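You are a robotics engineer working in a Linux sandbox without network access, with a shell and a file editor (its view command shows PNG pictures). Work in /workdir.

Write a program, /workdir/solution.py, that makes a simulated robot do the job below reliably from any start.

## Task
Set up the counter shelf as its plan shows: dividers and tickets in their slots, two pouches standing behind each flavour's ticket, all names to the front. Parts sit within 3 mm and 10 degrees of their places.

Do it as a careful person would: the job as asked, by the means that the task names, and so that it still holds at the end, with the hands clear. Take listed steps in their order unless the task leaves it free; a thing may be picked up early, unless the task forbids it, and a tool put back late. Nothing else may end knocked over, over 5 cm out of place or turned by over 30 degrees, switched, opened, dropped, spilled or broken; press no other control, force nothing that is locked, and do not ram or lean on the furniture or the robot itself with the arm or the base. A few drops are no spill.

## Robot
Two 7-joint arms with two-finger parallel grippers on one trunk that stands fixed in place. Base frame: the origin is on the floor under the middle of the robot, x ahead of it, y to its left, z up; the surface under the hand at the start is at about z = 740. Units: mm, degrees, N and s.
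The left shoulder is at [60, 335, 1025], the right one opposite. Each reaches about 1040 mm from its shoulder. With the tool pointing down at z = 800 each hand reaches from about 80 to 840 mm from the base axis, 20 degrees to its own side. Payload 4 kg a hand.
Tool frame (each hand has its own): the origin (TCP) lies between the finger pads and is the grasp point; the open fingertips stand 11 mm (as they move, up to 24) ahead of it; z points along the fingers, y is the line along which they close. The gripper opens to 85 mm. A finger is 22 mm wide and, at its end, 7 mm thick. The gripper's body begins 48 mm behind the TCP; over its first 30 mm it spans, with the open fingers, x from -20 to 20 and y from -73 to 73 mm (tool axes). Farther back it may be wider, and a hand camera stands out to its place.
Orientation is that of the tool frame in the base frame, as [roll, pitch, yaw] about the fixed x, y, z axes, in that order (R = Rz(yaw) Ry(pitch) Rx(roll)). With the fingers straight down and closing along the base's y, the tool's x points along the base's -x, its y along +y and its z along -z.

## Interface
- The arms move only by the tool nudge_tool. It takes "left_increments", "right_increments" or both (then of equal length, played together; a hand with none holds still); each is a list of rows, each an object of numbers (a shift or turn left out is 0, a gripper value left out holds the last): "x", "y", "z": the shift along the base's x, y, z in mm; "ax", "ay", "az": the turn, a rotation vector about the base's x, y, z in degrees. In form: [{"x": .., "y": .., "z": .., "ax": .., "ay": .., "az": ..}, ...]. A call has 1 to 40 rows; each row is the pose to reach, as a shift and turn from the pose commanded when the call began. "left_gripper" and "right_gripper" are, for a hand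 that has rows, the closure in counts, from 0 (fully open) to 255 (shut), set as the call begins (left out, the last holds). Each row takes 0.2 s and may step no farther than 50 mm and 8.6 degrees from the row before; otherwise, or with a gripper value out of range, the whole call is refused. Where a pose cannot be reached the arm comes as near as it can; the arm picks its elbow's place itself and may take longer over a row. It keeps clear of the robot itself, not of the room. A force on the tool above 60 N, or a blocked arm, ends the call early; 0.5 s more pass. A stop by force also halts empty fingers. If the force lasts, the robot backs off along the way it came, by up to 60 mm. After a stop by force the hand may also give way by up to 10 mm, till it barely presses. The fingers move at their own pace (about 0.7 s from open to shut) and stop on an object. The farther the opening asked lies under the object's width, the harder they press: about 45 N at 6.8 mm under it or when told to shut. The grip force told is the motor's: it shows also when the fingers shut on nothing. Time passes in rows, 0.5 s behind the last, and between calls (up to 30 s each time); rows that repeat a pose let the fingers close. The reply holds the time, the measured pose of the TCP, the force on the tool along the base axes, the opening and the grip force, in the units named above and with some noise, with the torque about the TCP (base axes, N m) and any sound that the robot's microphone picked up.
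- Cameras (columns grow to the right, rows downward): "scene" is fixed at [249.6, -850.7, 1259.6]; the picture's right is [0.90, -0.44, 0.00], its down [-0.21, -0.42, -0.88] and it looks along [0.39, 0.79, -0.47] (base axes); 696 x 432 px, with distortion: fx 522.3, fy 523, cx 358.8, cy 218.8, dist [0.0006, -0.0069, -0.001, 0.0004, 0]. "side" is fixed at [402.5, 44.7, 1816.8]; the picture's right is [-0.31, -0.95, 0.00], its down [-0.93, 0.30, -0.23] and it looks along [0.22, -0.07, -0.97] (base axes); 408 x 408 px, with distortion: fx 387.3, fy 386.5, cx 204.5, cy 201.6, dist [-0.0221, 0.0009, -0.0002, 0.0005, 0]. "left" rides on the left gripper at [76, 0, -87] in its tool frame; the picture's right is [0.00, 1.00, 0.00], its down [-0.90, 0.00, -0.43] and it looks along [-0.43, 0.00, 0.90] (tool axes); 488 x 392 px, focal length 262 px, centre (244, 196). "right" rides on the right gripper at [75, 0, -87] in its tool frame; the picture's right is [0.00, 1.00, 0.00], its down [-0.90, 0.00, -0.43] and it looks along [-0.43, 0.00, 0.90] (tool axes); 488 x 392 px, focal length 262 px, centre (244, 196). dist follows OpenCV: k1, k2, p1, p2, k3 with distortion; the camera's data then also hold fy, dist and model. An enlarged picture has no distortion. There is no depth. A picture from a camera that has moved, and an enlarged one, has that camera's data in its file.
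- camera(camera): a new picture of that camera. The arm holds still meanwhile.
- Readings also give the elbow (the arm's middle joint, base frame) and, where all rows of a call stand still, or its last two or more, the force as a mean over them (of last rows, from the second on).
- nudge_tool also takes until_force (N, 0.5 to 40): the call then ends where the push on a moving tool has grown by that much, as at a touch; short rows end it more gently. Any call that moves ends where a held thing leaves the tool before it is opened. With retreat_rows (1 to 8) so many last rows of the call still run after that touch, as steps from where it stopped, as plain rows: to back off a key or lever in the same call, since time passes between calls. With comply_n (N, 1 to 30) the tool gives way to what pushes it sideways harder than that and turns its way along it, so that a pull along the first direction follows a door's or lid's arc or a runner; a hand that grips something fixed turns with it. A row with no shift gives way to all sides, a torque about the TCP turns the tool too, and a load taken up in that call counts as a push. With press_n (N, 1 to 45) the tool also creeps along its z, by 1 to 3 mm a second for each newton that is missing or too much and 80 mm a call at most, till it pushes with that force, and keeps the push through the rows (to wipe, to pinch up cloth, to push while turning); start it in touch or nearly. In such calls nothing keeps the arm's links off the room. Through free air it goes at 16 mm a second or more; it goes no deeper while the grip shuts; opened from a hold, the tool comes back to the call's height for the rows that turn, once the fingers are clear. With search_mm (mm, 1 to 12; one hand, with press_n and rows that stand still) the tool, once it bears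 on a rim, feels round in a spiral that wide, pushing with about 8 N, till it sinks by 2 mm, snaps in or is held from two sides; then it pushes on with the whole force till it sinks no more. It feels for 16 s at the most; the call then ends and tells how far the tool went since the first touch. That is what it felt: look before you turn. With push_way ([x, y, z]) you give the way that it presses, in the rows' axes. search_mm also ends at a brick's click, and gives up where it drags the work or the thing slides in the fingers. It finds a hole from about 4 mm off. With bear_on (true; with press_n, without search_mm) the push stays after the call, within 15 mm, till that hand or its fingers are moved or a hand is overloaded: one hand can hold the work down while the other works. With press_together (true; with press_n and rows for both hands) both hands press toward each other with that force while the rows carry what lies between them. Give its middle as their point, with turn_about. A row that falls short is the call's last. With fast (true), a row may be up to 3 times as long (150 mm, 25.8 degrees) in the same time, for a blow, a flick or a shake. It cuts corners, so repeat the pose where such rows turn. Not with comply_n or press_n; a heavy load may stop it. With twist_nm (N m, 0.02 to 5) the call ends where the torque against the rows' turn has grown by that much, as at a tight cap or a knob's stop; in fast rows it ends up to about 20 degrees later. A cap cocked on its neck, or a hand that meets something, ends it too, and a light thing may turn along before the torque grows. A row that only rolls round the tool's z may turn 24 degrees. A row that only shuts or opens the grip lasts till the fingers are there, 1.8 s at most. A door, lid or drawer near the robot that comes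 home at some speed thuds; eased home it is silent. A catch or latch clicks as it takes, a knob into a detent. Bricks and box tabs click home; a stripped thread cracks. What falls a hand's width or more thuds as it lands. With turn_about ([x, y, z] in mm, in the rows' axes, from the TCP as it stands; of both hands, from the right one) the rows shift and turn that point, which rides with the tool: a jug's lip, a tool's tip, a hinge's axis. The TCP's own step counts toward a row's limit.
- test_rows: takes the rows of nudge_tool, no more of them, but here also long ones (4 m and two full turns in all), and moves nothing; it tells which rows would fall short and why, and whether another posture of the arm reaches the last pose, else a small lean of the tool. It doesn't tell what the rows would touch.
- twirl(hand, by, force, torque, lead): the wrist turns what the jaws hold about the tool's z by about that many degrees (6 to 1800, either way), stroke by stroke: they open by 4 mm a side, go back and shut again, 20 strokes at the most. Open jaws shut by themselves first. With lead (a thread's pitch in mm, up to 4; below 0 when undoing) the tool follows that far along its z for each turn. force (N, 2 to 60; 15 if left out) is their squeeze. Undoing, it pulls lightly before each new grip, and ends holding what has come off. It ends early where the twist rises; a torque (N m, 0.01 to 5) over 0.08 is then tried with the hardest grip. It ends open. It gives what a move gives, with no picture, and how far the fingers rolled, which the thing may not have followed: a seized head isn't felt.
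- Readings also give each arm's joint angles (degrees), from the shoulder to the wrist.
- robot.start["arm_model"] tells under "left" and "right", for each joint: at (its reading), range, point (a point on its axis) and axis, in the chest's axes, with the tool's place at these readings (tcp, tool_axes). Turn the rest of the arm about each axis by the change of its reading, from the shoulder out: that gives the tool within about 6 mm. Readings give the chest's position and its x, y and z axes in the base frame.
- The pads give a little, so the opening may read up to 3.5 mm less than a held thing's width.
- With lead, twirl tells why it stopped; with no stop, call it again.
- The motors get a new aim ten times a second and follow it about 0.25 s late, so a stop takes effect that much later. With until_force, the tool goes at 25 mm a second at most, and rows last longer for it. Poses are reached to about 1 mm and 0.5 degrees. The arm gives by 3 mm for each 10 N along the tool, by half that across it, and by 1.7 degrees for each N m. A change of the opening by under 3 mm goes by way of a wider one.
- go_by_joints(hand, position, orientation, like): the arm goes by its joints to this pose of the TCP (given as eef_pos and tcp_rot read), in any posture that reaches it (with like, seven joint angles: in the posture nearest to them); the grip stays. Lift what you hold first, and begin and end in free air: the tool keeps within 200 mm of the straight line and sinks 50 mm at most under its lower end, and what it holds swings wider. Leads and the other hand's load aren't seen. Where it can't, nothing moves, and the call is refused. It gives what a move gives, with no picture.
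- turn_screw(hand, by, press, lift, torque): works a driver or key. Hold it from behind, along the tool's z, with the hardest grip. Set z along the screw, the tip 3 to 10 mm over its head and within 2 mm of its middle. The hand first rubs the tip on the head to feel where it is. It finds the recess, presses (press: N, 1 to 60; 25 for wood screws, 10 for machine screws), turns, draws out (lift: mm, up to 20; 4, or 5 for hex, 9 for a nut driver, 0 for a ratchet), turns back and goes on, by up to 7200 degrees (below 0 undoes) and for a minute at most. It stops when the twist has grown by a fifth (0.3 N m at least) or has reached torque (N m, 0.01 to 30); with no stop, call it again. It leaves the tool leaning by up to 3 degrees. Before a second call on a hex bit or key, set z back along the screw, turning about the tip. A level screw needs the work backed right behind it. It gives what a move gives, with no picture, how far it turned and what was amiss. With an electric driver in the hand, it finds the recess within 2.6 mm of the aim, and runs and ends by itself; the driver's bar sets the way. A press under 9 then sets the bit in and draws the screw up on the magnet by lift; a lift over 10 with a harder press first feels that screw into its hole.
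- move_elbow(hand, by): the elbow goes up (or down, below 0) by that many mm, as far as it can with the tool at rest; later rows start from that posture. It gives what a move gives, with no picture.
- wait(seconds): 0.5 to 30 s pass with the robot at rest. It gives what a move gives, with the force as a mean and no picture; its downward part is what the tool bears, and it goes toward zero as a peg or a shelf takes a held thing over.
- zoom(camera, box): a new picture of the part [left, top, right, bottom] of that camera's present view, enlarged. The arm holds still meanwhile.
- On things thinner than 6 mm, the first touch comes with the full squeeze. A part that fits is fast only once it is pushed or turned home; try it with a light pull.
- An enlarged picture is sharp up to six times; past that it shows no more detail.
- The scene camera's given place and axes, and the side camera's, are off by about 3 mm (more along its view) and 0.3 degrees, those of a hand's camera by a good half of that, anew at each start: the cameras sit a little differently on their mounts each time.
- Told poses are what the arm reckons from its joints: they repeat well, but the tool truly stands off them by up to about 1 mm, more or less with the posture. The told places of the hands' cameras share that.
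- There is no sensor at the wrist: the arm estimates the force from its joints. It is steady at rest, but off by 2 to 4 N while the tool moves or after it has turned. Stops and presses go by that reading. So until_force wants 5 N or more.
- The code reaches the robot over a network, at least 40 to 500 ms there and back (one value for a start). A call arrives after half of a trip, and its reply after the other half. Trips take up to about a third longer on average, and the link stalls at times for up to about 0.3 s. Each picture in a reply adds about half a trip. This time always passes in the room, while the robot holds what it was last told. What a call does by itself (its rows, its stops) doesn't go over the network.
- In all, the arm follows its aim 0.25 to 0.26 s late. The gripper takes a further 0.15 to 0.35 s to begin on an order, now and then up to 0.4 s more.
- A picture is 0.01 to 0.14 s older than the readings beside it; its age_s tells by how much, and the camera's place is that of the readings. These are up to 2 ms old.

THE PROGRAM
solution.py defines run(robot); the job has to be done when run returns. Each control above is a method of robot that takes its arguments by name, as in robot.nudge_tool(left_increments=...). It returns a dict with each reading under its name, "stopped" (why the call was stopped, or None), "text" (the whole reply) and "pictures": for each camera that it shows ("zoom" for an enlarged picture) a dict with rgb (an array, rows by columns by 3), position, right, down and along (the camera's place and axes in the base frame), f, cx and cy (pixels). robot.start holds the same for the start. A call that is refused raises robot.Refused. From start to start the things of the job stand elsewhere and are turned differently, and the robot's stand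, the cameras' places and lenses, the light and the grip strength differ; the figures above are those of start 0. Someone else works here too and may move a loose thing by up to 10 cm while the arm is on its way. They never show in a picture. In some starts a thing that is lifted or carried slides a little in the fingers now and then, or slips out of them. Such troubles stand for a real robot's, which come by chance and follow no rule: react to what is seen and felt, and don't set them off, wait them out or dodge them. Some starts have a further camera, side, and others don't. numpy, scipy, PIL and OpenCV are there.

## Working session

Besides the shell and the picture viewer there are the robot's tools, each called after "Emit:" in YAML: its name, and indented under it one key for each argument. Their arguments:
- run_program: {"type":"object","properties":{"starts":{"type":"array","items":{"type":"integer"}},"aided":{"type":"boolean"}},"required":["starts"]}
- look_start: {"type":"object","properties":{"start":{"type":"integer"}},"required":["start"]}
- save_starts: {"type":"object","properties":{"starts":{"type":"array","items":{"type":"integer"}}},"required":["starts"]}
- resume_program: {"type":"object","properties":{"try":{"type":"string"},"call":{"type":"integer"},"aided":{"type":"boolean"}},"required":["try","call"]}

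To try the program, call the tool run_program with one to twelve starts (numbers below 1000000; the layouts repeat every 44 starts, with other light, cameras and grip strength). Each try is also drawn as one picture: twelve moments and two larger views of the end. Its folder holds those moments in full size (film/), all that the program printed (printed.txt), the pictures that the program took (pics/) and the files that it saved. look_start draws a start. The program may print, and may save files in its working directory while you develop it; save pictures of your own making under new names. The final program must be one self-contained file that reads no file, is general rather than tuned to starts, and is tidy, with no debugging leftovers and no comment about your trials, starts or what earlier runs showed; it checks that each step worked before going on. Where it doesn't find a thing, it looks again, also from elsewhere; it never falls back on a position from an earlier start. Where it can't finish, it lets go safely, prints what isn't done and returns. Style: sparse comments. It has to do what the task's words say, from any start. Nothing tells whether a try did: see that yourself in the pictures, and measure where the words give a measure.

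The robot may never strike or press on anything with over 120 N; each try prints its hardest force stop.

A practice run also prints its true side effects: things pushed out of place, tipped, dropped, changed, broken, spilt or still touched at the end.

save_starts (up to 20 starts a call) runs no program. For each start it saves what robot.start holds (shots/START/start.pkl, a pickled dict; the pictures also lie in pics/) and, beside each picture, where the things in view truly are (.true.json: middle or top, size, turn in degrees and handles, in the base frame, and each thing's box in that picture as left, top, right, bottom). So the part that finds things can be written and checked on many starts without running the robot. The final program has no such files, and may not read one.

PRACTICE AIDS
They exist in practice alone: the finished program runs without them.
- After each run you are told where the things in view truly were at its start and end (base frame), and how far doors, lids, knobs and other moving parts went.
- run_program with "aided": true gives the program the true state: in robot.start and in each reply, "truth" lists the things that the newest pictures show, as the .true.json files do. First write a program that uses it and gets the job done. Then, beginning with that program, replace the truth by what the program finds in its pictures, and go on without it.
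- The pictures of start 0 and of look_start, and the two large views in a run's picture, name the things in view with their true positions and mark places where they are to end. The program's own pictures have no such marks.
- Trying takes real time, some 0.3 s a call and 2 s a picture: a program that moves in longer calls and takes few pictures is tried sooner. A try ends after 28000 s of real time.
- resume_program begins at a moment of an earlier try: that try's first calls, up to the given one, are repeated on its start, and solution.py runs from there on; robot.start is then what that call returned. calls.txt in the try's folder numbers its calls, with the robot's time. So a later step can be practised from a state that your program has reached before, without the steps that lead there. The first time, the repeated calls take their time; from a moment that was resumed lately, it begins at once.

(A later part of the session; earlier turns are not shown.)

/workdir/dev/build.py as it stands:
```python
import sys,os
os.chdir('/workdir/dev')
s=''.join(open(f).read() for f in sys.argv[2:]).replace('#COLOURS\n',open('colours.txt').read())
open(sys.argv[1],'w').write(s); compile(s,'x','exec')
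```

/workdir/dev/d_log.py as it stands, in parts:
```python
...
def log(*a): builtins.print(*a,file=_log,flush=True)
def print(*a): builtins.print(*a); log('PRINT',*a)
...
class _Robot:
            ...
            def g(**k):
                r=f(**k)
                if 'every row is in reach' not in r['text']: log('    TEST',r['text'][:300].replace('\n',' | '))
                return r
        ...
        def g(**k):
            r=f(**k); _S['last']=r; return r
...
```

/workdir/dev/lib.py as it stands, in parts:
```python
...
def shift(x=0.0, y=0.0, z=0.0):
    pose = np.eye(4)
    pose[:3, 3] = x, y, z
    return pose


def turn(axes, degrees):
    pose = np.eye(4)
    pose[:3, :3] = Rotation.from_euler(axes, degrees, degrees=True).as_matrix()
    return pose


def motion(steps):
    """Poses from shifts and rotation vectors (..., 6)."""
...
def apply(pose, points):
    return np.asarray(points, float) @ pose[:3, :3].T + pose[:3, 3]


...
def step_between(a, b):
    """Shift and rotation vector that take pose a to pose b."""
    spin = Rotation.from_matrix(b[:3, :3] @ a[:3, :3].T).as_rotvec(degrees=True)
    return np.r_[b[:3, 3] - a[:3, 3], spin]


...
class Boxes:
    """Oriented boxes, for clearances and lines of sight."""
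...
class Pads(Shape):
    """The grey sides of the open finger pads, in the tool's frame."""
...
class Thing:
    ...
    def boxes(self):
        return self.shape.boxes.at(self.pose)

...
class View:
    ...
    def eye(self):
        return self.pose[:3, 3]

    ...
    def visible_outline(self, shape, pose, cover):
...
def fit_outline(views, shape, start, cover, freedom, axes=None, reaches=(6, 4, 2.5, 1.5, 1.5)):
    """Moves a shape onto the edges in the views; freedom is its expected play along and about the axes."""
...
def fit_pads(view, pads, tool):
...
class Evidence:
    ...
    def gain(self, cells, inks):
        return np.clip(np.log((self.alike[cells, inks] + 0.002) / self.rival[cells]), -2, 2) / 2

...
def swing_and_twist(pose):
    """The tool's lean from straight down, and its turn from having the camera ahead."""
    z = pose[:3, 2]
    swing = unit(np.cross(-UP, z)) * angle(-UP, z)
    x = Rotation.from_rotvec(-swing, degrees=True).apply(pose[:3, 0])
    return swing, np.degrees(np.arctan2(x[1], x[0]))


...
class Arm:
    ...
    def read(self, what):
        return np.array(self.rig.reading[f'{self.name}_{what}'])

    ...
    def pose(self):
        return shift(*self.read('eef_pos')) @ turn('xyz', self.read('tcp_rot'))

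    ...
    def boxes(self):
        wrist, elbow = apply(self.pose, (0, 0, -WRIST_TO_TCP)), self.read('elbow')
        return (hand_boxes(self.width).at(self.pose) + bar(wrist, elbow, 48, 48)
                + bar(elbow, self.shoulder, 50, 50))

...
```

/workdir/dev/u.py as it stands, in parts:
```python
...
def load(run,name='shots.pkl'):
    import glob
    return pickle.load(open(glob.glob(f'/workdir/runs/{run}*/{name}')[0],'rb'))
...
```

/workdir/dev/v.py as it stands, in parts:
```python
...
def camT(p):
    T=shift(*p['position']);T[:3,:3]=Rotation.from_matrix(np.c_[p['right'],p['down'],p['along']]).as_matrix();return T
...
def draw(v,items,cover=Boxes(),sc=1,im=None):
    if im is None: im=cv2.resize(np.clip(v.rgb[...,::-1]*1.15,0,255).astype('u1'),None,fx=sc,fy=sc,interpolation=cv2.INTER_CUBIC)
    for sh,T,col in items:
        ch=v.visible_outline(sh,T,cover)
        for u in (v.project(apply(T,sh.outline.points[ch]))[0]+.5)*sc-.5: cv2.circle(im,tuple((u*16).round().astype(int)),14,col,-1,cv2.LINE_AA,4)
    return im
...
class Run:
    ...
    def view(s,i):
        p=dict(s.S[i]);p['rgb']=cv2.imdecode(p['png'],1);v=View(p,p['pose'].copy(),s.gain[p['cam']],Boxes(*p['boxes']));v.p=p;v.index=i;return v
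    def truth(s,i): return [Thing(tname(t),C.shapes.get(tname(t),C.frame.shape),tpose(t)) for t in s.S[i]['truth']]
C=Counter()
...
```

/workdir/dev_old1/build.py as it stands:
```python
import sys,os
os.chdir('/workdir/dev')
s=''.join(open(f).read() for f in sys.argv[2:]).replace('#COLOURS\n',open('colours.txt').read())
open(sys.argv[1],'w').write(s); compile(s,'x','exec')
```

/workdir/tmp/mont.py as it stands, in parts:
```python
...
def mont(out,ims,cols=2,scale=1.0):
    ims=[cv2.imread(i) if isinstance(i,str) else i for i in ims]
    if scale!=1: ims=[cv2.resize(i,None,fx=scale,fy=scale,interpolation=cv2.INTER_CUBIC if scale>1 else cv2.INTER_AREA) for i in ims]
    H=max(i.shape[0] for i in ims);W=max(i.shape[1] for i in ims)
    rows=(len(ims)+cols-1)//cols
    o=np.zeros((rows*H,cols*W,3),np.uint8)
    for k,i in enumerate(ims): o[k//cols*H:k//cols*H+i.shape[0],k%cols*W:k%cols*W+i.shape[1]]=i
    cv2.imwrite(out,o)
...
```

View /workdir/tmp/a.png

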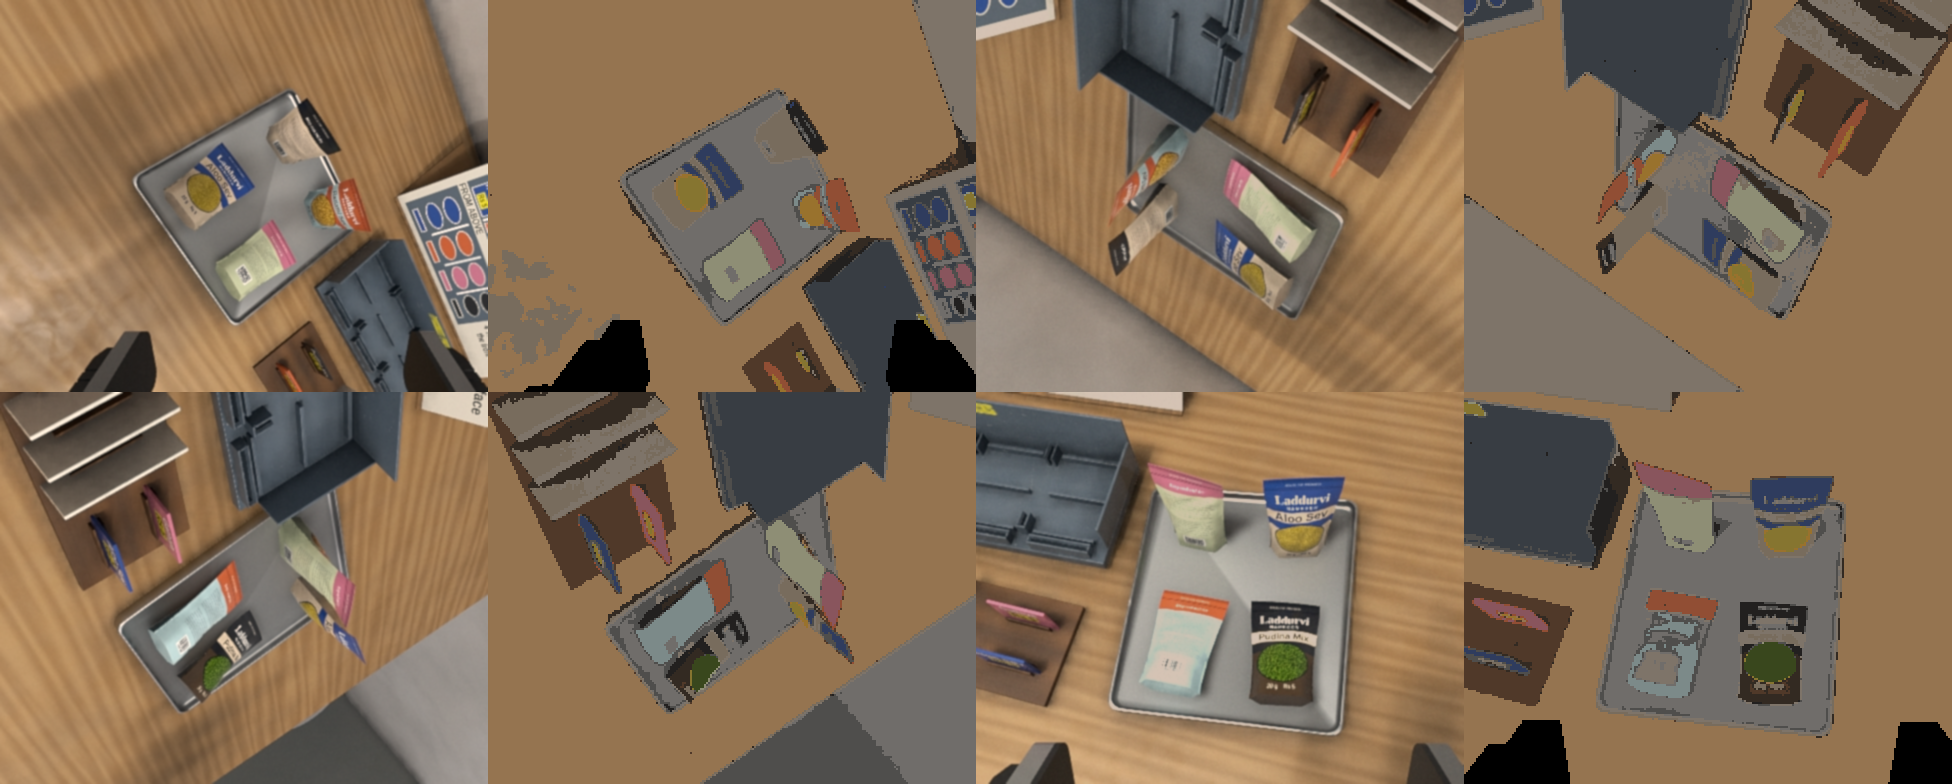

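```bash
cd /workdir/dev && cat > t13.py <<'E'
from v import *
ims=[]
for n in ('007','008_start1','008_start3','008_start7'):
    R=Run(n)
    for i in (0,1):
        v=R.view(i);v.robot=Boxes();cam=v.p['cam'];tool=v.p['T'][cam];f=fit_pads(v,Pads(),tool)
        cor=inv(v.pose)@tool@inv(f.pose)@v.pose
        w=R.view(i+8);old=inv(camT(w.p))@w.pose
        print(n,cam,round(f.support,2),step_between(np.eye(4),cor),step_between(np.eye(4),old),R.gain[cam])
        for k in (4,6,8):
            w=R.view(i+k);g=fit_outline([w],C.frame.shape,R.frame,Boxes(),(1,1,1,.3,.3,.3),w.pose,(8,4,2,1.5));print('      ',k+i,round(g.support,2),g.count,step_between(R.frame,g.pose))
for i in (5,7): ims.append(draw(R.view(i),[(t.shape,t.pose,(0,255,0)) for t in R.truth(i)],sc=1.6))
mont('/workdir/tmp/a.png',ims,2)
E
python3 t13.py
```

```text
007 left 0.97 [ 0.71 -0.81  0.64  0.   -0.    0.06] [ 0.75 -0.85  0.7   0.   -0.    0.1 ] [0.99 0.94 0.88]
       4 0.69 536 [-0.46  0.72 -0.93  0.08  0.06  0.01]
       6 0.73 263 [ 0.58  0.92 -0.5   0.07 -0.01  0.07]
       8 0.69 921 [ 0.2   0.83 -0.64  0.08  0.01  0.04]
007 right 0.91 [-0.93  0.03 -1.11  0.   -0.    0.04] [-0.89  0.03 -1.12  0.   -0.    0.07] [0.94 0.85 0.75]
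       5 0.56 264 [-0.88  1.1   0.46  0.08  0.03  0.09]
       7 0.49 548 [-1.12  0.11 -0.6  -0.02  0.09  0.05]
       9 0.54 921 [-1.29  0.88  0.    0.05  0.07  0.1 ]
008_start1 left 0.98 [ 1.09  1.33  0.08  0.   -0.    0.08] [ 1.2   1.27  0.19  0.   -0.    0.2 ] [0.92 0.85 0.82]
       4 0.62 499 [-0.8  -0.26 -0.21 -0.    0.05 -0.05]
       6 0.61 268 [-0.17 -0.1   0.   -0.01  0.01 -0.01]
       8 0.63 922 [ 0.78  0.31  0.19  0.   -0.04  0.06]
008_start1 right 0.96 [-1.19  0.63 -1.32  0.   -0.   -0.12] [-0.52  0.06 -2.66  0.   -0.   -0.21] [0.86 0.81 0.78]
       5 0.7 283 [ 0.18 -1.08 -0.89 -0.11  0.02 -0.04]
       7 0.62 343 [ 1.19 -0.94 -0.08 -0.06 -0.07 -0.08]
       9 0.66 926 [-0.1  -0.81 -0.81 -0.09  0.03 -0.01]
008_start3 left 0.99 [ 0.01  0.62  1.21  0.   -0.    0.  ] [ 0.    0.48  1.47  0.    0.   -0.01] [1.2  1.06 0.95]
       4 0.64 517 [-0.18  0.2  -0.29  0.02  0.02  0.  ]
       6 0.76 265 [-0.21  0.51 -0.61  0.06  0.03  0.01]
       8 0.69 920 [-0.75  0.39 -0.82  0.05  0.08 -0.01]
008_start3 right 0.97 [ 0.34  0.16 -1.31  0.    0.    0.03] [ 0.4   0.04 -1.06  0.    0.    0.09] [1.14 0.99 0.86]
       5 0.74 284 [ 0.55  0.33  0.62  0.06 -0.04 -0.03]
       7 0.63 514 [-1.41  0.44 -0.44  0.    0.09  0.08]
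       9 0.7 924 [ 0.15  0.12  0.17  0.01 -0.02 -0.  ]
008_start7 left 0.98 [ 0.75 -1.96 -1.25  0.    0.   -0.04] [ 0.79 -1.96 -1.24  0.    0.    0.01] [1.17 1.06 0.99]
       4 0.6 511 [-1.24 -0.56 -0.27 -0.02  0.08 -0.07]
       6 0.72 269 [-0.19  0.17 -0.28  0.02  0.02 -0.  ]
       8 0.64 927 [-0.45  0.   -0.31  0.02  0.03 -0.03]
008_start7 right 0.97 [-0.77  0.66 -3.44  0.   -0.   -0.31] [-0.76  0.62 -3.4   0.   -0.   -0.3 ] [0.73 0.67 0.62]
       5 0.45 266 [-0.5  -0.34 -0.62 -0.05  0.04  0.02]
       7 0.38 435 [-0.47 -0.08 -0.36 -0.02  0.04  0.02]
       9 0.41 926 [-0.47 -0.02 -0.3  -0.02  0.03  0.03]
```

View /workdir/tmp/a.png

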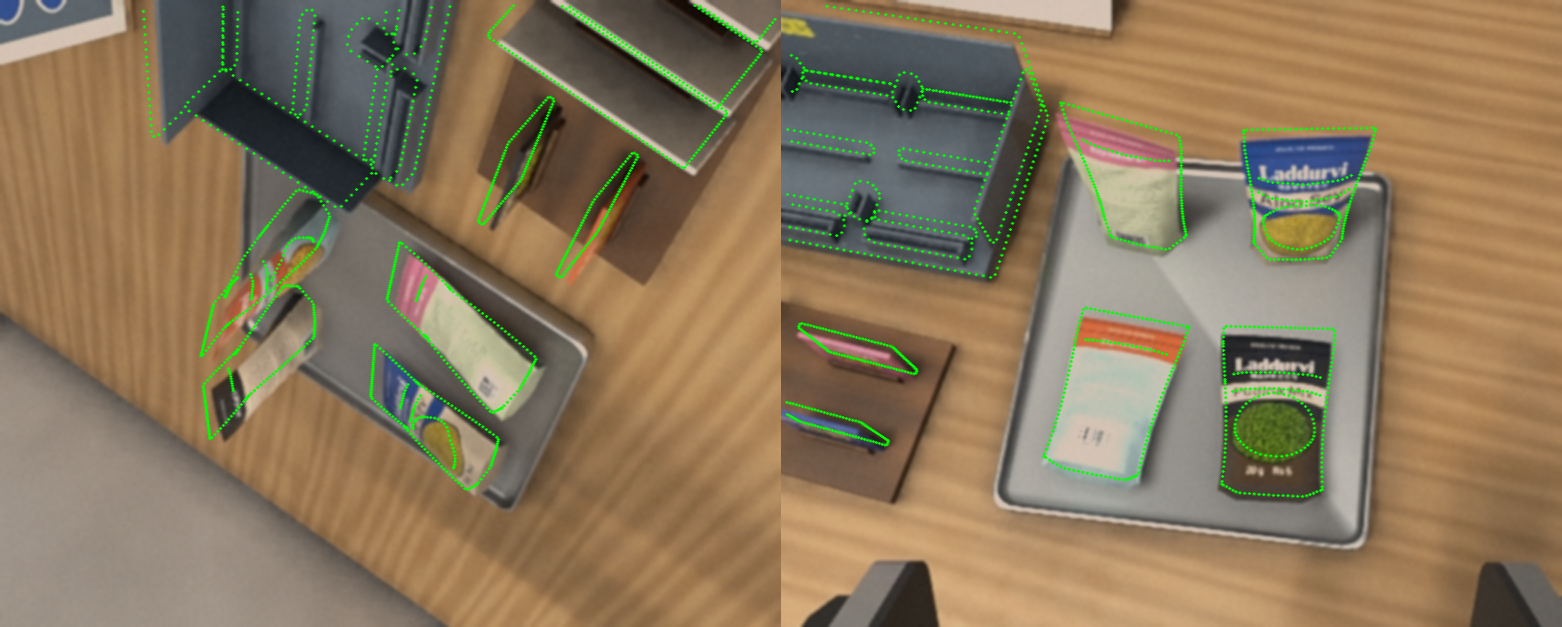

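```bash
cd /workdir/dev && cat > t13.py <<'E'
from v import *
for n in ('007','008_start7'):
    R=Run(n)
    for k in list(range(2,40)):
        w=R.view(k)
        if w.p['cam']!='right' and k>9: continue
        cover=sum((t.boxes() for t in R.truth(k) if t.name!='frame'),Boxes())
        best=max((fit_outline([w],C.frame.shape,w.pose@turn('xy',d)@inv(w.pose)@R.frame,cover,(.3,.3,1,.4,.4,.4),w.pose,(6,4,2,1.5)) for d in itertools.product((-.4,0,.4),repeat=2)),key=lambda g:g.support)
        if best.count>100: print(n,k,w.p['cam'],round(w.focal),round(norm(w.eye-R.frame[:3,3])),round(best.support,2),best.count,step_between(np.eye(4),inv(w.pose)@R.frame@inv(best.pose)@w.pose),step_between(w.p['T'][w.p['cam']]@inv(R.S[k%2*0+(w.p['cam']=='right')]['T'][w.p['cam']])@camT(R.S[2+(w.p['cam']=='right')])@inv(R.S[2+(w.p['cam']=='right')]['T'][w.p['cam']]),np.eye(4))[:0])
E
python3 t13.py
```

```text
007 2 left 262 677 0.66 946 [ 0.    0.   -0.02 -0.03  0.1   0.03] []
007 3 right 262 657 0.54 954 [-0.   -0.   -0.03  0.44 -0.08 -0.04] []
007 4 left 378 660 0.69 536 [ 0.    0.   -0.03 -0.06  0.1   0.  ] []
007 5 right 814 662 0.64 270 [-0.    0.   -0.01  0.35 -0.02 -0.02] []
007 6 left 814 659 0.73 263 [-0.    0.01  0.01 -0.11 -0.01  0.01] []
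007 7 right 376 660 0.61 532 [-0.   -0.   -0.    0.48 -0.05  0.02] []
007 8 left 505 660 0.7 921 [ 0.    0.01 -0.   -0.09  0.04  0.02] []
007 9 right 507 661 0.6 930 [-0.   -0.   -0.01  0.42 -0.05 -0.  ] []
007 12 right 1006 661 0.63 469 [ 0.    0.   -0.01  0.4   0.04  0.  ] []
007 14 right 1047 661 0.61 463 [ 0.   -0.   -0.01  0.41  0.06  0.01] []
007 17 right 506 661 0.58 887 [-0.01 -0.   -0.04  0.43  0.13 -0.08] []
007 19 right 303 232 0.65 645 [ 0.01 -0.09 -0.47  0.62  0.44  0.12] []
007 21 right 303 189 0.66 384 [ 0.01 -0.09 -0.73  0.91  0.47  0.06] []
007 23 right 390 222 0.63 434 [ 0.02 -0.04 -0.09  0.59  0.51  0.03] []
007 25 right 506 662 0.57 851 [-0.   -0.   -0.01  0.47 -0.08 -0.01] []
007 27 right 308 246 0.63 543 [ 0.02 -0.07 -0.05  0.49  0.51  0.09] []
007 29 right 308 207 0.5 313 [ 0.02 -0.04 -0.1   0.56  0.51  0.04] []
007 31 right 402 239 0.6 448 [ 0.03 -0.08 -0.14  0.52  0.57  0.06] []
007 33 right 506 661 0.59 826 [-0.01  0.   -0.03  0.4   0.13 -0.08] []
007 36 right 1153 661 0.59 289 [ 0.    0.   -0.01  0.35  0.03 -0.01] []
007 38 right 1194 661 0.54 277 [ 0.    0.   -0.01  0.38  0.03  0.01] []
008_start7 2 left 262 710 0.58 937 [ 0.   -0.   -0.04  0.05  0.11  0.02] []
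008_start7 3 right 262 634 0.62 900 [-0.01 -0.   -0.05  0.46 -0.57 -0.06] []
008_start7 4 left 363 660 0.6 511 [ 0.01 -0.01 -0.01  0.13  0.08 -0.04] []
008_start7 5 right 808 664 0.66 275 [-0.    0.   -0.    0.31 -0.46 -0.04] []
008_start7 6 left 814 660 0.72 269 [ 0.    0.   -0.   -0.02  0.03  0.02] []
008_start7 7 right 489 663 0.67 434 [-0.   -0.01 -0.08  0.62  0.3   0.05] []
008_start7 8 left 505 660 0.64 927 [ 0.   -0.   -0.03  0.01  0.05  0.  ] []
008_start7 9 right 505 664 0.63 943 [-0.   -0.   -0.02  0.43 -0.47 -0.02] []
008_start7 11 right 302 320 0.73 275 [-0.   -0.07 -0.03  0.93 -0.   -0.05] []
008_start7 13 right 302 281 0.63 234 [ 0.   -0.1  -0.09  0.97  0.03 -0.16] []
008_start7 15 right 524 307 0.65 256 [-0.01 -0.07 -0.18  0.91 -0.07 -0.05] []
008_start7 17 right 507 663 0.6 861 [-0.01  0.   -0.    0.4  -0.52 -0.01] []
008_start7 20 right 870 663 0.62 511 [-0.    0.   -0.01  0.34 -0.46 -0.03] []
008_start7 22 right 912 663 0.61 534 [-0.    0.   -0.01  0.34 -0.45 -0.03] []
008_start7 25 right 505 663 0.58 788 [-0.01 -0.    0.    0.44 -0.59 -0.03] []
008_start7 27 right 351 305 0.63 322 [ 0.04  0.01  0.12  0.31 -0.05  0.05] []
008_start7 29 right 351 260 0.57 282 [ 0.04  0.    0.18  0.36 -0.08  0.02] []
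008_start7 31 right 493 296 0.62 392 [-0.    0.    0.04  0.35 -0.01  0.04] []
008_start7 33 right 505 663 0.59 709 [-0.   -0.   -0.02  0.42 -0.47 -0.03] []
```

```bash
cd /workdir/dev && cat > t14.py <<'E'
from v import *
from scipy.optimize import least_squares
def obs(w,shape,fitted,true,cover):
    """fitted points' pixels, edge normals and true points"""
    ch=w.visible_outline(shape,fitted,cover)[::3]; P=shape.outline.points[ch]
    return apply(inv(w.pose),apply(fitted,P)),apply(true,P)
for n in sys.argv[1:]:
    R=Run(n)
    for ci,cam in enumerate(('left','right')):
        D=[]
        v=R.view(ci);v.robot=Boxes();tool=v.p['T'][cam];f=fit_pads(v,Pads(),tool);D.append((ci,camT(v.p),*obs(v,Pads(),f.pose,tool,Boxes())))
        for k in range(2,min(len(R.S),70)):
            if R.S[k]['cam']!=cam or (k>9 and norm(np.array(R.S[k]['position'])-R.frame[:3,3])>600): continue
            w=R.view(k)
            cover=sum((t.boxes() for t in R.truth(k) if t.name!='frame'),Boxes())
            best=max((fit_outline([w],C.frame.shape,w.pose@turn('xy',d)@inv(w.pose)@R.frame,cover,(3,3,20,.6,.6,.6),w.pose,(6,4,2,1.5,1.5)) for d in itertools.product((-.5,0,.5),repeat=2)),key=lambda g:g.support)
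            if best.count>150 and best.support>.5: D.append((k,camT(w.p),*obs(w,C.frame.shape,best.pose,R.frame,cover)))
        for usef in (0,1):
            def res(x,split=False):
                out=[]
                for j,(k,T,L,P) in enumerate(D):
                    e=x[7+3*j:10+3*j]*(j>0);q=apply(inv(shift(*e)@T@motion(x[:6])),P)
                    out.append(((q[:,:2]/q[:,2:]*(1+usef*x[6]/100)-L[:,:2]/L[:,2:])*q[:,2:]).ravel()/np.sqrt(len(q))/(.3 if j else .1))
                return out if split else np.concatenate(out+[x[7:]/1.0,x[:7]/5])
            r=least_squares(res,np.zeros(7+3*len(D)))
            print(n,cam,'cost %.1f'%r.cost,len(D),r.x[:7],'tool errs',norm(r.x[10:].reshape(-1,3),axis=1).round(1))
E
python3 t14.py 007 008_start7 008_start1 008_start3
```

```text
007 left cost 25.6 13 [ 0.56 -1.3   0.29 -0.19  0.06  0.09 -0.  ] tool errs [1.4 1.  0.9 1.4 2.3 1.8 0.8 1.5 1.3 1.  1.4 0.7]
007 left cost 16.3 13 [ 0.7  -1.34  1.43 -0.25  0.    0.1  -0.91] tool errs [0.6 1.3 1.2 1.3 2.1 1.7 1.1 1.2 1.  0.9 1.  0.7]
007 right cost 76.5 17 [-1.07  0.48 -1.81  0.38  0.12  0.06 -0.  ] tool errs [3.  1.3 1.9 2.1 2.3 2.9 2.1 2.3 2.3 2.4 1.2 1.4 1.1 0.8 4.3 1.7]
007 right cost 57.4 17 [-1.22  0.43 -0.17  0.31  0.19  0.06 -1.22] tool errs [1.9 2.3 2.8 1.7 2.2 2.8 2.4 2.6 2.5 2.6 1.  1.2 0.8 0.5 3.4 1.7]
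008_start7 left cost 32.6 11 [ 0.67 -2.01 -1.61  0.05  0.03 -0.03 -0.  ] tool errs [1.6 2.  1.  1.3 3.1 2.  1.6 1.1 0.9 0.7]
008_start7 left cost 24.0 11 [ 0.85 -2.04 -0.5  -0.01 -0.05 -0.02 -0.86] tool errs [0.9 2.6 2.2 0.9 2.6 2.  1.  1.5 1.2 0.9]
008_start7 right cost 117.9 14 [ 0.03  1.08 -4.31  0.36 -0.37 -0.3   0.  ] tool errs [3.4 2.6 5.8 1.8 3.4 3.7 3.  3.9 3.4 1.2 3.1 2.8 2.6]
008_start7 right cost 103.0 14 [-0.09  0.94 -2.78  0.25 -0.32 -0.29 -1.12] tool errs [2.8 3.5 6.5 1.6 3.5 3.6 3.3 3.6 3.2 1.6 2.5 2.4 2.5]
008_start1 left cost 12.9 5 [ 1.27  0.95 -0.   -0.19 -0.08  0.11 -0.  ] tool errs [1.4 1.3 1.7 1.3]
008_start1 left cost 5.6 5 [ 1.44  0.9   1.01 -0.25 -0.16  0.12 -0.89] tool errs [1.2 1.5 0.9 0.7]
008_start1 right cost 51.5 14 [-0.96  0.25 -1.8  -0.12 -0.15 -0.12  0.  ] tool errs [2.7 1.  0.3 1.2 4.1 1.5 1.7 2.  2.7 1.3 1.6 1.5 1.6]
008_start1 right cost 37.9 14 [-1.07  0.1  -0.32 -0.24 -0.1  -0.12 -1.11] tool errs [1.9 1.1 0.8 0.5 3.2 2.  1.3 2.  2.6 1.6 1.8 1.6 1.8]
008_start3 left cost 14.1 11 [-0.15  0.4   1.08 -0.09  0.1   0.07 -0.  ] tool errs [1.3 0.9 1.  0.9 0.5 0.5 1.9 0.7 0.7 0.9]
008_start3 left cost 9.5 11 [-0.02  0.39  1.84 -0.13  0.05  0.07 -0.62] tool errs [0.9 1.2 0.9 0.7 1.  0.8 1.6 1.  0.9 0.9]
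008_start3 right cost 29.6 11 [ 0.22  0.14 -1.58  0.01  0.09  0.1   0.  ] tool errs [2.  0.4 2.8 1.6 1.1 2.5 1.8 1.3 1.2 1.2]
008_start3 right cost 24.0 11 [ 0.16  0.1  -0.69 -0.04  0.12  0.1  -0.69] tool errs [1.4 0.5 3.3 1.  1.1 2.  1.4 1.2 1.1 1.1]
```

```bash
cd /workdir/dev && cat > t15.py <<'E'
from v import *
R=Run('008_start7')
M0=None
for k in (1,3,5,7,9,11,15,27,31):
    p=R.S[k];M=inv(p['T']['right'])@camT(p)
    if M0 is None: M0=M
    print(k,step_between(M0,M),p['T']['right'][:3,3],np.hstack(swing_and_twist(p['T']['right'])),p['f'],p['cx'],p['cy'],p.get('age_s'),p['clock'])
E
python3 t15.py; sed -n 1,45p ../runs/008_start7/log.txt | cut -c1-190
```

```text
1 [0. 0. 0. 0. 0. 0.] [ 416.2 -195.4 1086.2] [  -0.     0.2    0.  -180. ] 324.7 244.6 148.9 0.046 10.3
3 [-1.61  1.01 -0.7  -0.04 -0.05 -0.06] [ 399.  -282.7 1139.7] [ 26.1  -30.65   0.   -55.62] 261.8 244.0 196.0 0.034 20.0
5 [-0.96  1.31 -0.66 -0.09 -0.03  0.03] [ 425.7 -355.7 1175.7] [ 45.2  -24.61   0.   -70.62] 807.9 210.0 379.7 0.04 25.7
7 [-2.07 -0.39 -1.1  -0.07 -0.01 -0.01] [ 428.  -462.6 1075.3] [ 12.15 -40.53   0.    11.51] 488.6 262.7 278.1 0.039 34.3
9 [-1.17  0.92 -0.45 -0.01 -0.03 -0.04] [ 432.9 -365.4 1142. ] [ 28.75 -29.96   0.   -65.39] 504.9 198.7 316.6 0.046 41.4
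11 [-1.73 -0.05 -0.16 -0.05 -0.09  0.01] [722.9  65.5 911.4] [  0.04 -25.2    0.     0.1 ] 301.8 244.6 166.0 0.048 63.1
15 [-1.96 -0.25 -0.6  -0.07 -0.06 -0.02] [697.6  65.2 900.1] [  0.04 -25.2    0.     0.1 ] 523.5 245.0 190.0 0.035 73.3
27 [-1.08 -1.29  0.28 -0.03 -0.09  0.01] [ 726.9 -121.5  933.4] [20.1   0.03 -0.   89.82] 350.9 245.3 129.2 0.04 134.7
31 [-0.68 -1.12  0.22 -0.08 -0.09 -0.01] [ 726.3 -142.5  923.7] [19.7   0.3  -0.   89.77] 493.3 242.1 205.4 0.027 145.2
    10.3 l g  [399.2, 282.7, 1139.0] q [  8 -17  22 116 -31  59 -30] F [0.4, -0.3, 2.5] w 85.2 0.1
    20.0 r g  [399.0, -282.7, 1139.7] q [  6 -17  21 115 -31  59 -29] F [1.6, -1.4, -0.9] w 85.2 0.1
    23.2 l n  [449.2, 268.2, 1094.1] q [-14 -11 -27 116   8  41 -80] F [-1.2, 0.2, 3.9] w 85.2 0.1
    25.7 r n  [425.7, -355.7, 1175.7] q [ -2   6  47 100 -52  98 -18] F [2.4, -0.6, -0.8] w 85.2 0.1
    29.6 l n  [427.1, 215.4, 1175.2] q [ -9  -5  11 109 -52  75 -36] F [-0.7, 0.9, 3.0] w 85.2 0.1
    34.3 r n  [428.0, -462.6, 1075.3] q [  3  -7  48 121 -43  50  81] F [4.4, -2.3, 1.4] w 85.2 0.1
    37.3 l n  [434.4, 225.8, 1141.2] q [ -7 -11   3 113 -39  57 -40] F [-2.0, 0.4, 2.8] w 85.2 0.0
    41.4 r n  [432.9, -365.4, 1142.0] q [ -1  -4  35 107 -40  73 -18] F [3.1, -0.5, -1.4] w 85.2 0.1
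PLAN aloo sev pouch [578.8 312.  755. ] None 0.5s
PLAN aloo sev pouch [ 697.  -443.   795.8] ('1.5', 'right', [727.0, 65.0, 754.0], [0.0, 0.0, 1.0]) 0.5s
PICK aloo sev pouch right [ 697.  -443.   795.8] width 68.0 approach [ -0.  42. -91.]
    44.8 r n {'right_gripper': 15} [432.9, -365.4, 1142.0] q [ -1  -4  35 107 -40  73 -18] F [2.9, -0.4, -1.3] w 80.4 0.1
    49.2 r n  [669.4, -449.5, 890.2] q [ -3  38  23  91 -45  40  64] F [3.5, -3.2, 1.1] w 80.4 0.1
  TRUTH aloo sev pouch [697.0, -443.0, 796.0] -77.0 0 off [0.  0.  0.2]
    50.8 r n  [678.6, -447.1, 867.3] q [ -4  41  22  90 -46  38  65] F [3.5, -3.2, 1.1] w 80.4 0.0
    53.1 r n {'until_force': 12} [693.9, -442.8, 835.3] q [ -4  45  20  88 -49  36  67] F [-0.5, 1.3, -0.4] w 80.4 0.2
    54.6 r n {'right_gripper': 66} [693.5, -444.1, 836.1] q [ -4  45  20  89 -50  35  68] F [-0.2, -0.6, 0.9] w 68.0 8.8
    56.5 r n {'until_force': 15} [693.6, -443.5, 860.8] q [ -3  43  22  88 -47  38  64] F [0.0, 1.5, -1.4] w 68.0 9.6
    63.1 r n  [722.9, 65.5, 911.4] q [ 51  61  45  45 -29  61 -23] F [1.3, 1.4, -2.1] w 68.0 8.4
  TRUTH aloo sev pouch [728.0, 65.0, 872.0] -90.0 0 off [ 1.6 -0.5  0.5]
    66.6 r n {'until_force': 10} [723.6, 65.0, 865.7] q [ 51  63  44  49 -30  55 -23] F [0.2, -0.1, 1.8] w 68.0 9.9
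  TRUTH aloo sev pouch [729.0, 65.0, 827.0] -90.0 0 off [ 2.  -0.   1.2]
    69.7 r n {'until_force': 7} [723.2, 65.1, 846.1] q [ 51  64  43  50 -30  53 -23] F [-1.8, -1.4, 0.4] w 68.0 9.9
    71.2 r n {'right_gripper': 15} [723.1, 65.0, 845.7] q [ 51  64  43  50 -30  53 -23] F [-0.1, -0.2, -1.2] w 80.8 0.1
    73.3 r n  [697.6, 65.2, 900.1] q [ 54  58  44  54 -28  56 -23] F [-0.6, 0.3, -0.7] w 80.8 0.0
  TRUTH aloo sev pouch [728.0, 65.0, 806.0] -90.0 0 off [ 1.3 -0.1 -0.2]
    78.2 r n  [432.6, -365.8, 1141.8] q [ 41 -13  67 107 -29  66 -29] F [-2.4, 1.8, -0.7] w 80.8 0.1
PLAN ratlami sev pouch [ 570.8 -355.   755. ] None 0.5s
PLAN ratlami sev pouch [698.  204.  796.8] ('2.0', 'left', [727.0, -25.0, 754.0], [0.0, 0.0, 1.0]) 0.5s
PICK ratlami sev pouch left [698.  204.  796.8] width 68.0 approach [ -0.  34. -94.]
    81.4 l n {'left_gripper': 15} [434.4, 225.6, 1141.3] q [ -7 -11   3 113 -39  57 -40] F [-1.3, 0.3, 3.5] w 80.4 0.1
    85.7 l n  [675.0, 208.0, 892.7] q [12 38  1 85  0 37 -1] F [-0.8, -0.7, 4.0] w 80.4 0.0
  TRUTH ratlami sev pouch [698.0, 204.0, 797.0] -100.0 0 off [0.  0.  0.2]
    87.3 l n  [683.5, 206.2, 870.0] q [12 41  1 85  0 34 -1] F [0.2, 0.1, 5.4] w 80.4 0.2
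    89.6 l n {'until_force': 12} [695.3, 204.0, 837.4] q [12 45  1 84  0 32 -1] F [-0.1, -0.1, -1.3] w 80.4 0.1
    91.1 l n {'left_gripper': 66} [695.3, 203.9, 837.8] q [12 45  1 84  0 32 -1] F [0.1, -0.2, -1.0] w 67.6 9.1
    93.0 l n {'until_force': 15} [695.5, 204.5, 862.2] q [12 43  1 82  0 35 -1] F [-0.4, -0.4, -0.3] w 67.6 8.2
    97.5 l n  [724.3, -25.5, 911.4] q [ 35  57   8  44   4  63 -32] F [-0.4, -0.5, -1.0] w 67.6 9.0
  TRUTH ratlami sev pouch [728.0, -25.0, 870.0] -90.0 0 off [ 0.9  0.6 -1.2]
    101.1 l n {'until_force': 10} [724.2, -24.5, 866.3] q [ 35  58   8  48   4  57 -33] F [0.1, 0.5, 0.8] w 67.6 8.6
  TRUTH ratlami sev pouch [728.0, -24.0, 825.0] -90.0 0 off [ 1.1  0.6 -1.1]
    104.2 l n {'until_force': 7} [724.0, -24.8, 847.5] q [ 35  59   8  50   4  54 -34] F [-0.1, -0.2, 2.0] w 67.6 9.5
    105.7 l n {'left_gripper': 15} [723.9, -24.8, 845.5] q [ 36  60   9  49   4  54 -34] F [-0.3, -0.7, -0.6] w 80.8 0.1
    107.7 l n  [703.1, -25.0, 901.7] q [ 37  54   9  52   4  58 -35] F [-0.2, -0.4, 0.9] w 80.8 0.0
  TRUTH ratlami sev pouch [728.0, -24.0, 807.0] -90.0 0 off [ 1.1  0.9 -0.3]
```

```bash
cd /workdir/dev && cat > t15.py <<'E'
from v import *
for n in ('007','008_start1','008_start3','008_start7'):
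    R=Run(n)
    for cam in('left','right'):
        S=[p for p in R.S if p['cam']==cam]
        A=np.vstack([np.c_[p['T'][cam][:3,:3],np.eye(3)] for p in S]);b=np.hstack([np.array(p['position'])-p['T'][cam][:3,3] for p in S])
        x=np.linalg.lstsq(A,b,rcond=None)[0];r=b-A@x
        rot=np.array([step_between(inv(S[0]['T'][cam])@camT(S[0]),inv(p['T'][cam])@camT(p))[3:] for p in S])
        M=inv(S[0]['T'][cam])@camT(S[0])
        print(n,cam,x,r.std().round(2),rot.std(0),Rotation.from_matrix((turn('z',-90)@M)[:3,:3]).as_rotvec(degrees=True),R.start['pictures'][cam]['f'])
print({k:v for k,v in R.S[5].items() if k in('position','right','down','along','f','cx','cy')},R.S[5].keys())
E
python3 t15.py
```

```text
007 left [ 75.07   0.   -87.33  -0.19   0.12   0.06] 0.14 [0.06 0.07 0.03] [-25.4    0.02  -0.08] 261.8
007 right [ 75.13   0.04 -87.27  -0.54   0.47  -0.66] 0.15 [0.08 0.06 0.05] [-25.41   0.03  -0.07] 261.8
008_start1 left [ 74.92  -0.09 -87.24  -0.08  -0.14   0.1 ] 0.11 [0.07 0.05 0.04] [-25.56   0.1   -0.05] 261.8
008_start1 right [ 74.99   0.06 -87.21  -0.31  -0.63  -0.59] 0.16 [0.1  0.11 0.04] [-25.56   0.11   0.02] 261.8
008_start3 left [ 75.05  -0.03 -87.36  -0.07   0.23  -0.01] 0.19 [0.06 0.04 0.03] [-25.49   0.01   0.05] 261.8
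008_start3 right [ 75.06   0.14 -87.29  -0.1    0.66  -0.59] 0.18 [0.05 0.04 0.04] [-25.48   0.03   0.08] 261.8
008_start7 left [ 75.05   0.03 -87.2   -0.27   0.04   0.11] 0.13 [0.03 0.03 0.04] [-25.46  -0.    -0.01] 261.8
008_start7 right [ 75.06   0.   -87.21  -0.94   0.12  -0.81] 0.21 [0.04 0.03 0.03] [-25.45  -0.04   0.04] 261.8
{'position': array([ 425.8, -469.6, 1189.8]), 'right': array([-0.81, -0.09, -0.58]), 'down': array([-0.57,  0.36,  0.74]), 'along': array([ 0.14,  0.93, -0.34]), 'f': 807.9, 'cx': 210.0, 'cy': 379.7} dict_keys(['position', 'right', 'down', 'along', 'f', 'cx', 'cy', 'age_s', 'png', 'cam', 'tag', 'truth', 'pose', 'gain', 'boxes', 'T', 'w', 'hold', 'known', 'clock'])
```

```bash
cd /workdir/dev && python3 - <<'E'
s=open('t14.py').read()
a=s.index("        for usef in (0,1):")
s=s[:a]+'''        pickle.dump((D,[(R.S[d[0]]['T'],R.S[d[0]]['clock']) for d in D]),open(f'/workdir/tmp/D_{n}_{cam}.pkl','wb'))
'''
s=s.replace("min(len(R.S),70)","len(R.S)").replace("(k>9 and norm","(k>9 and k%3 and norm")
open('t14.py','w').write(s)
E
python3 t14.py 007 008_start7 008_start1 008_start3
cat > t16.py <<'E'
from v import *
from scipy.optimize import least_squares
for n in ('007','008_start7','008_start1','008_start3'):
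  for cam in ('left','right'):
    D,X=pickle.load(open(f'/workdir/tmp/D_{n}_{cam}.pkl','rb'))
    for mode in ((1,0,0),(1,1,0),(1,1,1)):
        def res(x,split=False):
            out=[]
            for j,(k,T,L,P) in enumerate(D):
                if j:
                    c=X[j][0][cam][:3,3];T=motion(np.r_[c+x[6:9]*mode[1],x[9:12]*mode[2]])@shift(*-c)@T
                q=apply(inv(T@motion(x[:6])),P)
                out.append(((q[:,:2]/q[:,2:]-L[:,:2]/L[:,2:])*q[:,2:]).ravel()/np.sqrt(len(q))/(1 if j else .15))
            return out if split else np.concatenate(out+[x/10])
        r=least_squares(res,np.zeros(12))
        e=np.array([norm(o) for o in res(r.x,1)]);print(n,cam,r.x,'rms %.2f max %.2f'%(np.sqrt((e**2).mean()),e.max()),len(D))
E
python3 t16.py
```

```text
007 left [ 0.5  -1.36  0.28 -0.18  0.07  0.05  0.    0.    0.    0.    0.    0.  ] rms 1.22 max 2.11 22
007 left [ 0.87 -1.15  0.56 -0.15 -0.07  0.05  0.96 -0.55  0.9   0.    0.    0.  ] rms 0.90 max 1.94 22
007 left [ 0.78 -0.79  0.52  0.04 -0.05 -0.01  0.85 -0.05  1.05 -0.14  0.02 -0.18] rms 0.85 max 2.00 22
007 right [-0.72  0.37 -1.77  0.37  0.05  0.01  0.    0.    0.    0.    0.    0.  ] rms 1.98 max 3.79 25
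007 right [-1.2   0.15 -1.46  0.19  0.13  0.02  1.46 -1.58  0.28  0.    0.    0.  ] rms 1.28 max 2.50 25
007 right [-1.53  0.69 -1.51  0.47  0.28  0.04  1.07 -2.31  0.45  0.36 -0.01  0.08] rms 1.22 max 2.60 25
008_start7 left [ 0.63 -2.03 -1.48  0.04  0.04 -0.03  0.    0.    0.    0.    0.    0.  ] rms 1.16 max 2.34 22
008_start7 left [ 0.96 -2.   -1.34  0.   -0.1  -0.07  0.79  0.72  1.5   0.    0.    0.  ] rms 0.94 max 1.95 22
008_start7 left [ 1.67 -1.57 -1.4   0.24 -0.39  0.08  0.35  1.22  1.4  -0.45  0.01  0.13] rms 0.89 max 1.93 22
008_start7 right [-0.23  0.92 -4.18  0.32 -0.25 -0.25  0.    0.    0.    0.    0.    0.  ] rms 3.81 max 6.06 30
008_start7 right [-0.85  1.   -3.92  0.28  0.04 -0.16  2.35  0.28  2.06  0.    0.    0.  ] rms 3.31 max 5.76 30
008_start7 right [-1.38  1.2  -3.86  0.37  0.19 -0.5   3.38 -0.74  2.28  0.41  0.45 -0.32] rms 3.25 max 5.86 30
008_start1 left [ 1.27  1.    0.07 -0.18 -0.1   0.05  0.    0.    0.    0.    0.    0.  ] rms 1.06 max 1.63 8
008_start1 left [ 1.2   1.63 -0.01  0.18 -0.04  0.12 -4.57  0.64  4.04  0.    0.    0.  ] rms 0.77 max 1.23 8
008_start1 left [ 0.95  1.95 -0.05  0.36  0.07  0.11 -2.91  2.24  1.05 -0.32  0.06 -0.38] rms 0.66 max 0.95 8
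008_start1 right [-1.03  0.3  -1.67 -0.09 -0.14 -0.02  0.    0.    0.    0.    0.    0.  ] rms 1.70 max 2.85 16
008_start1 right [-1.22  0.67 -1.53  0.08 -0.02 -0.19 -1.48  0.63  1.09  0.    0.    0.  ] rms 1.15 max 3.06 16
008_start1 right [-1.03  0.71 -1.5   0.09 -0.1  -0.15 -0.92  0.66  1.39 -0.04  0.12  0.05] rms 1.13 max 2.86 16
008_start3 left [-0.11  0.45  1.14 -0.08  0.09  0.01  0.    0.    0.    0.    0.    0.  ] rms 0.84 max 1.60 15
008_start3 left [ 0.    0.62  1.19  0.01  0.02  0.03 -0.11 -0.69  0.73  0.    0.    0.  ] rms 0.72 max 1.20 15
008_start3 left [ 0.27  0.86  1.12  0.15 -0.11  0.06 -0.64 -0.46  0.52 -0.2  -0.08 -0.01] rms 0.70 max 1.33 15
008_start3 right [ 0.28  0.24 -1.53  0.04  0.09  0.15  0.    0.    0.    0.    0.    0.  ] rms 1.37 max 2.77 17
008_start3 right [ 0.04  0.22 -1.37  0.04  0.18  0.2   0.18 -0.78  1.83  0.    0.    0.  ] rms 0.94 max 2.09 17
008_start3 right [-0.05  0.39 -1.38  0.13  0.22  0.23 -0.32 -1.23  1.67  0.11 -0.09  0.07] rms 0.92 max 1.94 17
```

```bash
cd /workdir/dev && cat > t17.py <<'E'
from v import *
import re
from scipy.optimize import least_squares
for n in ('007','008_start7','008_start1','008_start3'):
  R=Run(n)
  for cam in ('left','right'):
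    D,X=pickle.load(open(f'/workdir/tmp/D_{n}_{cam}.pkl','rb'))
    Q=[(0,np.array(R.start[cam+'_joint angles']))]
    for l in open(glob.glob(f'/workdir/runs/{n}*/log.txt')[0]):
        m=re.match(r'\s+([\d.]+) (\w) \w .* q \[(.*?)\]',l)
        if m and m[2]==cam[0]: Q.append((float(m[1]),np.array(m[3].split(),float)))
    A=R.start['arm_model'][cam]
    def axes(q):
        T=shift(*R.start['chest position']);out=[]
        for a,p,ax,qq in zip(A['at'],A['point'],A['axis'],q):
            out.append((apply(T,p),T[:3,:3]@ax));T=T@motion(np.r_[p,np.array(ax)*(qq-a)])@shift(*-np.array(p))
        return out,apply(T,A['tcp'])
    J=[]
    for T,clk in X:
        q=[q for t,q in Q if t<=clk][-1];ax,tcp=axes(q);c=T[cam][:3,3]
        J.append(np.array([np.r_[np.radians(np.cross(a,c-p)),a] for p,a in ax]).T)
    def res(x,split=False):
        out=[]
        for j,(k,T,L,P) in enumerate(D):
            if j:
                c=X[j][0][cam][:3,3];T=shift(*c)@motion(J[j]@x[6:])@shift(*-c)@T
            q=apply(inv(T@motion(x[:6])),P)
            out.append(((q[:,:2]/q[:,2:]-L[:,:2]/L[:,2:])*q[:,2:]).ravel()/np.sqrt(len(q))/(1 if j else .15))
        return out if split else np.concatenate(out+[x[:6]/5,x[6:]])
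    r=least_squares(res,np.zeros(13))
    e=np.array([norm(o) for o in res(r.x,1)]);print(n,cam,r.x,'rms %.2f max %.2f'%(np.sqrt((e**2).mean()),e.max()),len(D))
    if n=='008_start7' and cam=='right':
        for j in range(len(D)): print(D[j][0],J[j]@r.x[6:],e[j].round(1),X[j][0][cam][:3,3],np.hstack(swing_and_twist(X[j][0][cam])).round())
E
python3 t17.py
```

```text
007 left [ 1.21 -1.2   0.6  -0.18 -0.23  0.1   0.22 -0.01  0.22 -0.17 -0.03  0.05 -0.12] rms 0.86 max 1.98 22
007 right [-1.58  0.15 -1.56  0.23  0.3  -0.05  0.02  0.12  0.25 -0.29 -0.07  0.21 -0.02] rms 1.23 max 2.27 25
008_start7 left [ 0.92 -1.84 -1.48  0.11 -0.08 -0.03  0.03 -0.03  0.09 -0.12 -0.02  0.15  0.  ] rms 0.94 max 1.90 22
008_start7 right [-0.92  0.39 -3.88  0.04  0.04 -0.34  0.2  -0.33  0.34  0.05 -0.1  -0.14 -0.1 ] rms 2.28 max 4.03 30
1 [ 0.04  0.36  0.52 -0.13 -0.23 -0.2 ] 2.2 [ 416.2 -195.4 1086.2] [  -0.    0.    0. -180.]
3 [ 0.09 -0.95  2.16  0.25 -0.37 -0.3 ] 2.3 [ 399.  -282.7 1139.7] [ 26. -31.   0. -56.]
5 [-0.14 -1.    2.07 -0.01 -0.35 -0.33] 0.4 [ 425.7 -355.7 1175.7] [ 45. -25.   0. -71.]
7 [-0.19 -1.34  1.99  0.12 -0.38 -0.35] 0.9 [ 428.  -462.6 1075.3] [ 12. -41.   0.  12.]
9 [-0.07 -1.12  2.21  0.09 -0.38 -0.33] 1.8 [ 432.9 -365.4 1142. ] [ 29. -30.   0. -65.]
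11 [ 1.01  0.98  5.44  0.24 -0.5  -0.07] 2.4 [722.9  65.5 911.4] [  0. -25.   0.   0.]
13 [ 1.32  1.11  5.5   0.23 -0.51 -0.07] 1.8 [723.6  65.  865.7] [  0. -25.   0.   0.]
15 [ 1.18  0.84  5.33  0.26 -0.49 -0.09] 2.0 [697.6  65.2 900.1] [  0. -25.   0.   0.]
27 [ 1.15  0.38  3.71 -0.1  -0.45 -0.13] 1.5 [ 726.9 -121.5  933.4] [20.  0. -0. 90.]
29 [ 1.44  0.26  3.81 -0.11 -0.46 -0.14] 1.5 [ 726.7 -121.9  887.8] [20.  0. -0. 90.]
31 [ 1.25  0.29  3.7  -0.11 -0.45 -0.14] 2.7 [ 726.3 -142.5  923.7] [20.  0. -0. 90.]
33 [-0.02 -1.3   1.97  0.21 -0.35 -0.33] 1.3 [ 433.2 -365.7 1141.5] [ 29. -30.   0. -65.]
49 [ 1.19  0.3   3.86 -0.11 -0.47 -0.12] 1.0 [ 726.7 -208.4  933.2] [ 10.  -0.   0. -90.]
51 [ 1.48  0.19  3.92 -0.12 -0.48 -0.12] 1.2 [ 726.8 -208.5  889.3] [ 10.  -0.   0. -90.]
53 [ 1.28  0.23  3.85 -0.12 -0.47 -0.12] 2.1 [ 726.8 -219.   927.2] [ 10.  -0.   0. -90.]
60 [-0.07 -1.07  2.24  0.06 -0.38 -0.33] 3.7 [ 433.4 -365.5 1142.1] [ 29. -30.   0. -65.]
63 [-0.07 -1.07  2.24  0.06 -0.38 -0.33] 3.8 [ 433.6 -365.6 1142. ] [ 29. -30.   0. -65.]
66 [-0.07 -1.07  2.24  0.06 -0.38 -0.33] 0.2 [ 433.6 -365.6 1142. ] [ 29. -30.   0. -65.]
81 [ 0.65  0.67  3.01 -0.02 -0.4  -0.05] 1.9 [676.8 -24.9 911.9] [ -0. -10.   0.  -0.]
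83 [ 0.86  0.58  2.93 -0.03 -0.39 -0.05] 1.7 [676.6 -25.  866.7] [ -0. -10.   0.  -0.]
85 [ 0.69  0.55  2.88 -0.02 -0.39 -0.06] 3.5 [665.8 -24.7 905.4] [ -0. -10.   0.   0.]
87 [ 0.66 -0.57 -0.17 -0.27  0.01 -0.33] 4.0 [ 433.2 -364.8 1141. ] [ 29. -30.   0. -65.]
90 [ 0.66 -0.57 -0.16 -0.27  0.01 -0.33] 3.8 [ 433.3 -365.3 1141.4] [ 29. -30.   0. -65.]
97 [ 0.77  0.39  2.66 -0.12 -0.38 -0.11] 1.4 [ 678.7 -118.8  933.3] [ 10.   0.  -0. -90.]
99 [ 1.01  0.22  2.59 -0.13 -0.37 -0.11] 1.0 [ 678.3 -118.8  889.2] [ 10.   0.  -0. -90.]
101 [ 0.84  0.31  2.59 -0.13 -0.37 -0.11] 1.3 [ 678.3 -128.6  927.2] [ 10.   0.  -0. -90.]
111 [ 1.01 -0.23 -1.43 -0.11  0.22 -0.28] 2.4 [ 433.4 -365.8 1142. ] [ 29. -30.   0. -65.]
117 [ 0.99 -0.21 -1.42 -0.12  0.22 -0.28] 2.9 [ 433.6 -365.6 1142. ] [ 29. -30.   0. -65.]
123 [ 0.99 -0.21 -1.44 -0.11  0.22 -0.28] 2.6 [ 433.4 -366.  1141.5] [ 29. -30.   0. -65.]
129 [ 0.99 -0.24 -1.41 -0.12  0.22 -0.28] 2.5 [ 433.4 -365.8 1141.7] [ 29. -30.   0. -65.]
008_start1 left [ 1.24  1.53 -0.05  0.13 -0.07  0.1   0.51 -0.17  0.34  0.2  -0.02 -0.08 -0.01] rms 0.88 max 1.05 8
008_start1 right [-0.93  0.69 -1.56  0.08 -0.13 -0.08  0.22  0.1   0.22 -0.18  0.02  0.26  0.05] rms 1.20 max 2.80 16
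008_start3 left [ 0.08  0.65  1.18  0.02 -0.03  0.01  0.04 -0.04  0.01 -0.03 -0.05  0.01  0.01] rms 0.66 max 1.18 15
008_start3 right [-0.64  0.14 -1.43 -0.01  0.46 -0.06 -0.18 -0.14 -0.08 -0.15 -0.02  0.13 -0.4 ] rms 0.93 max 1.51 17
```

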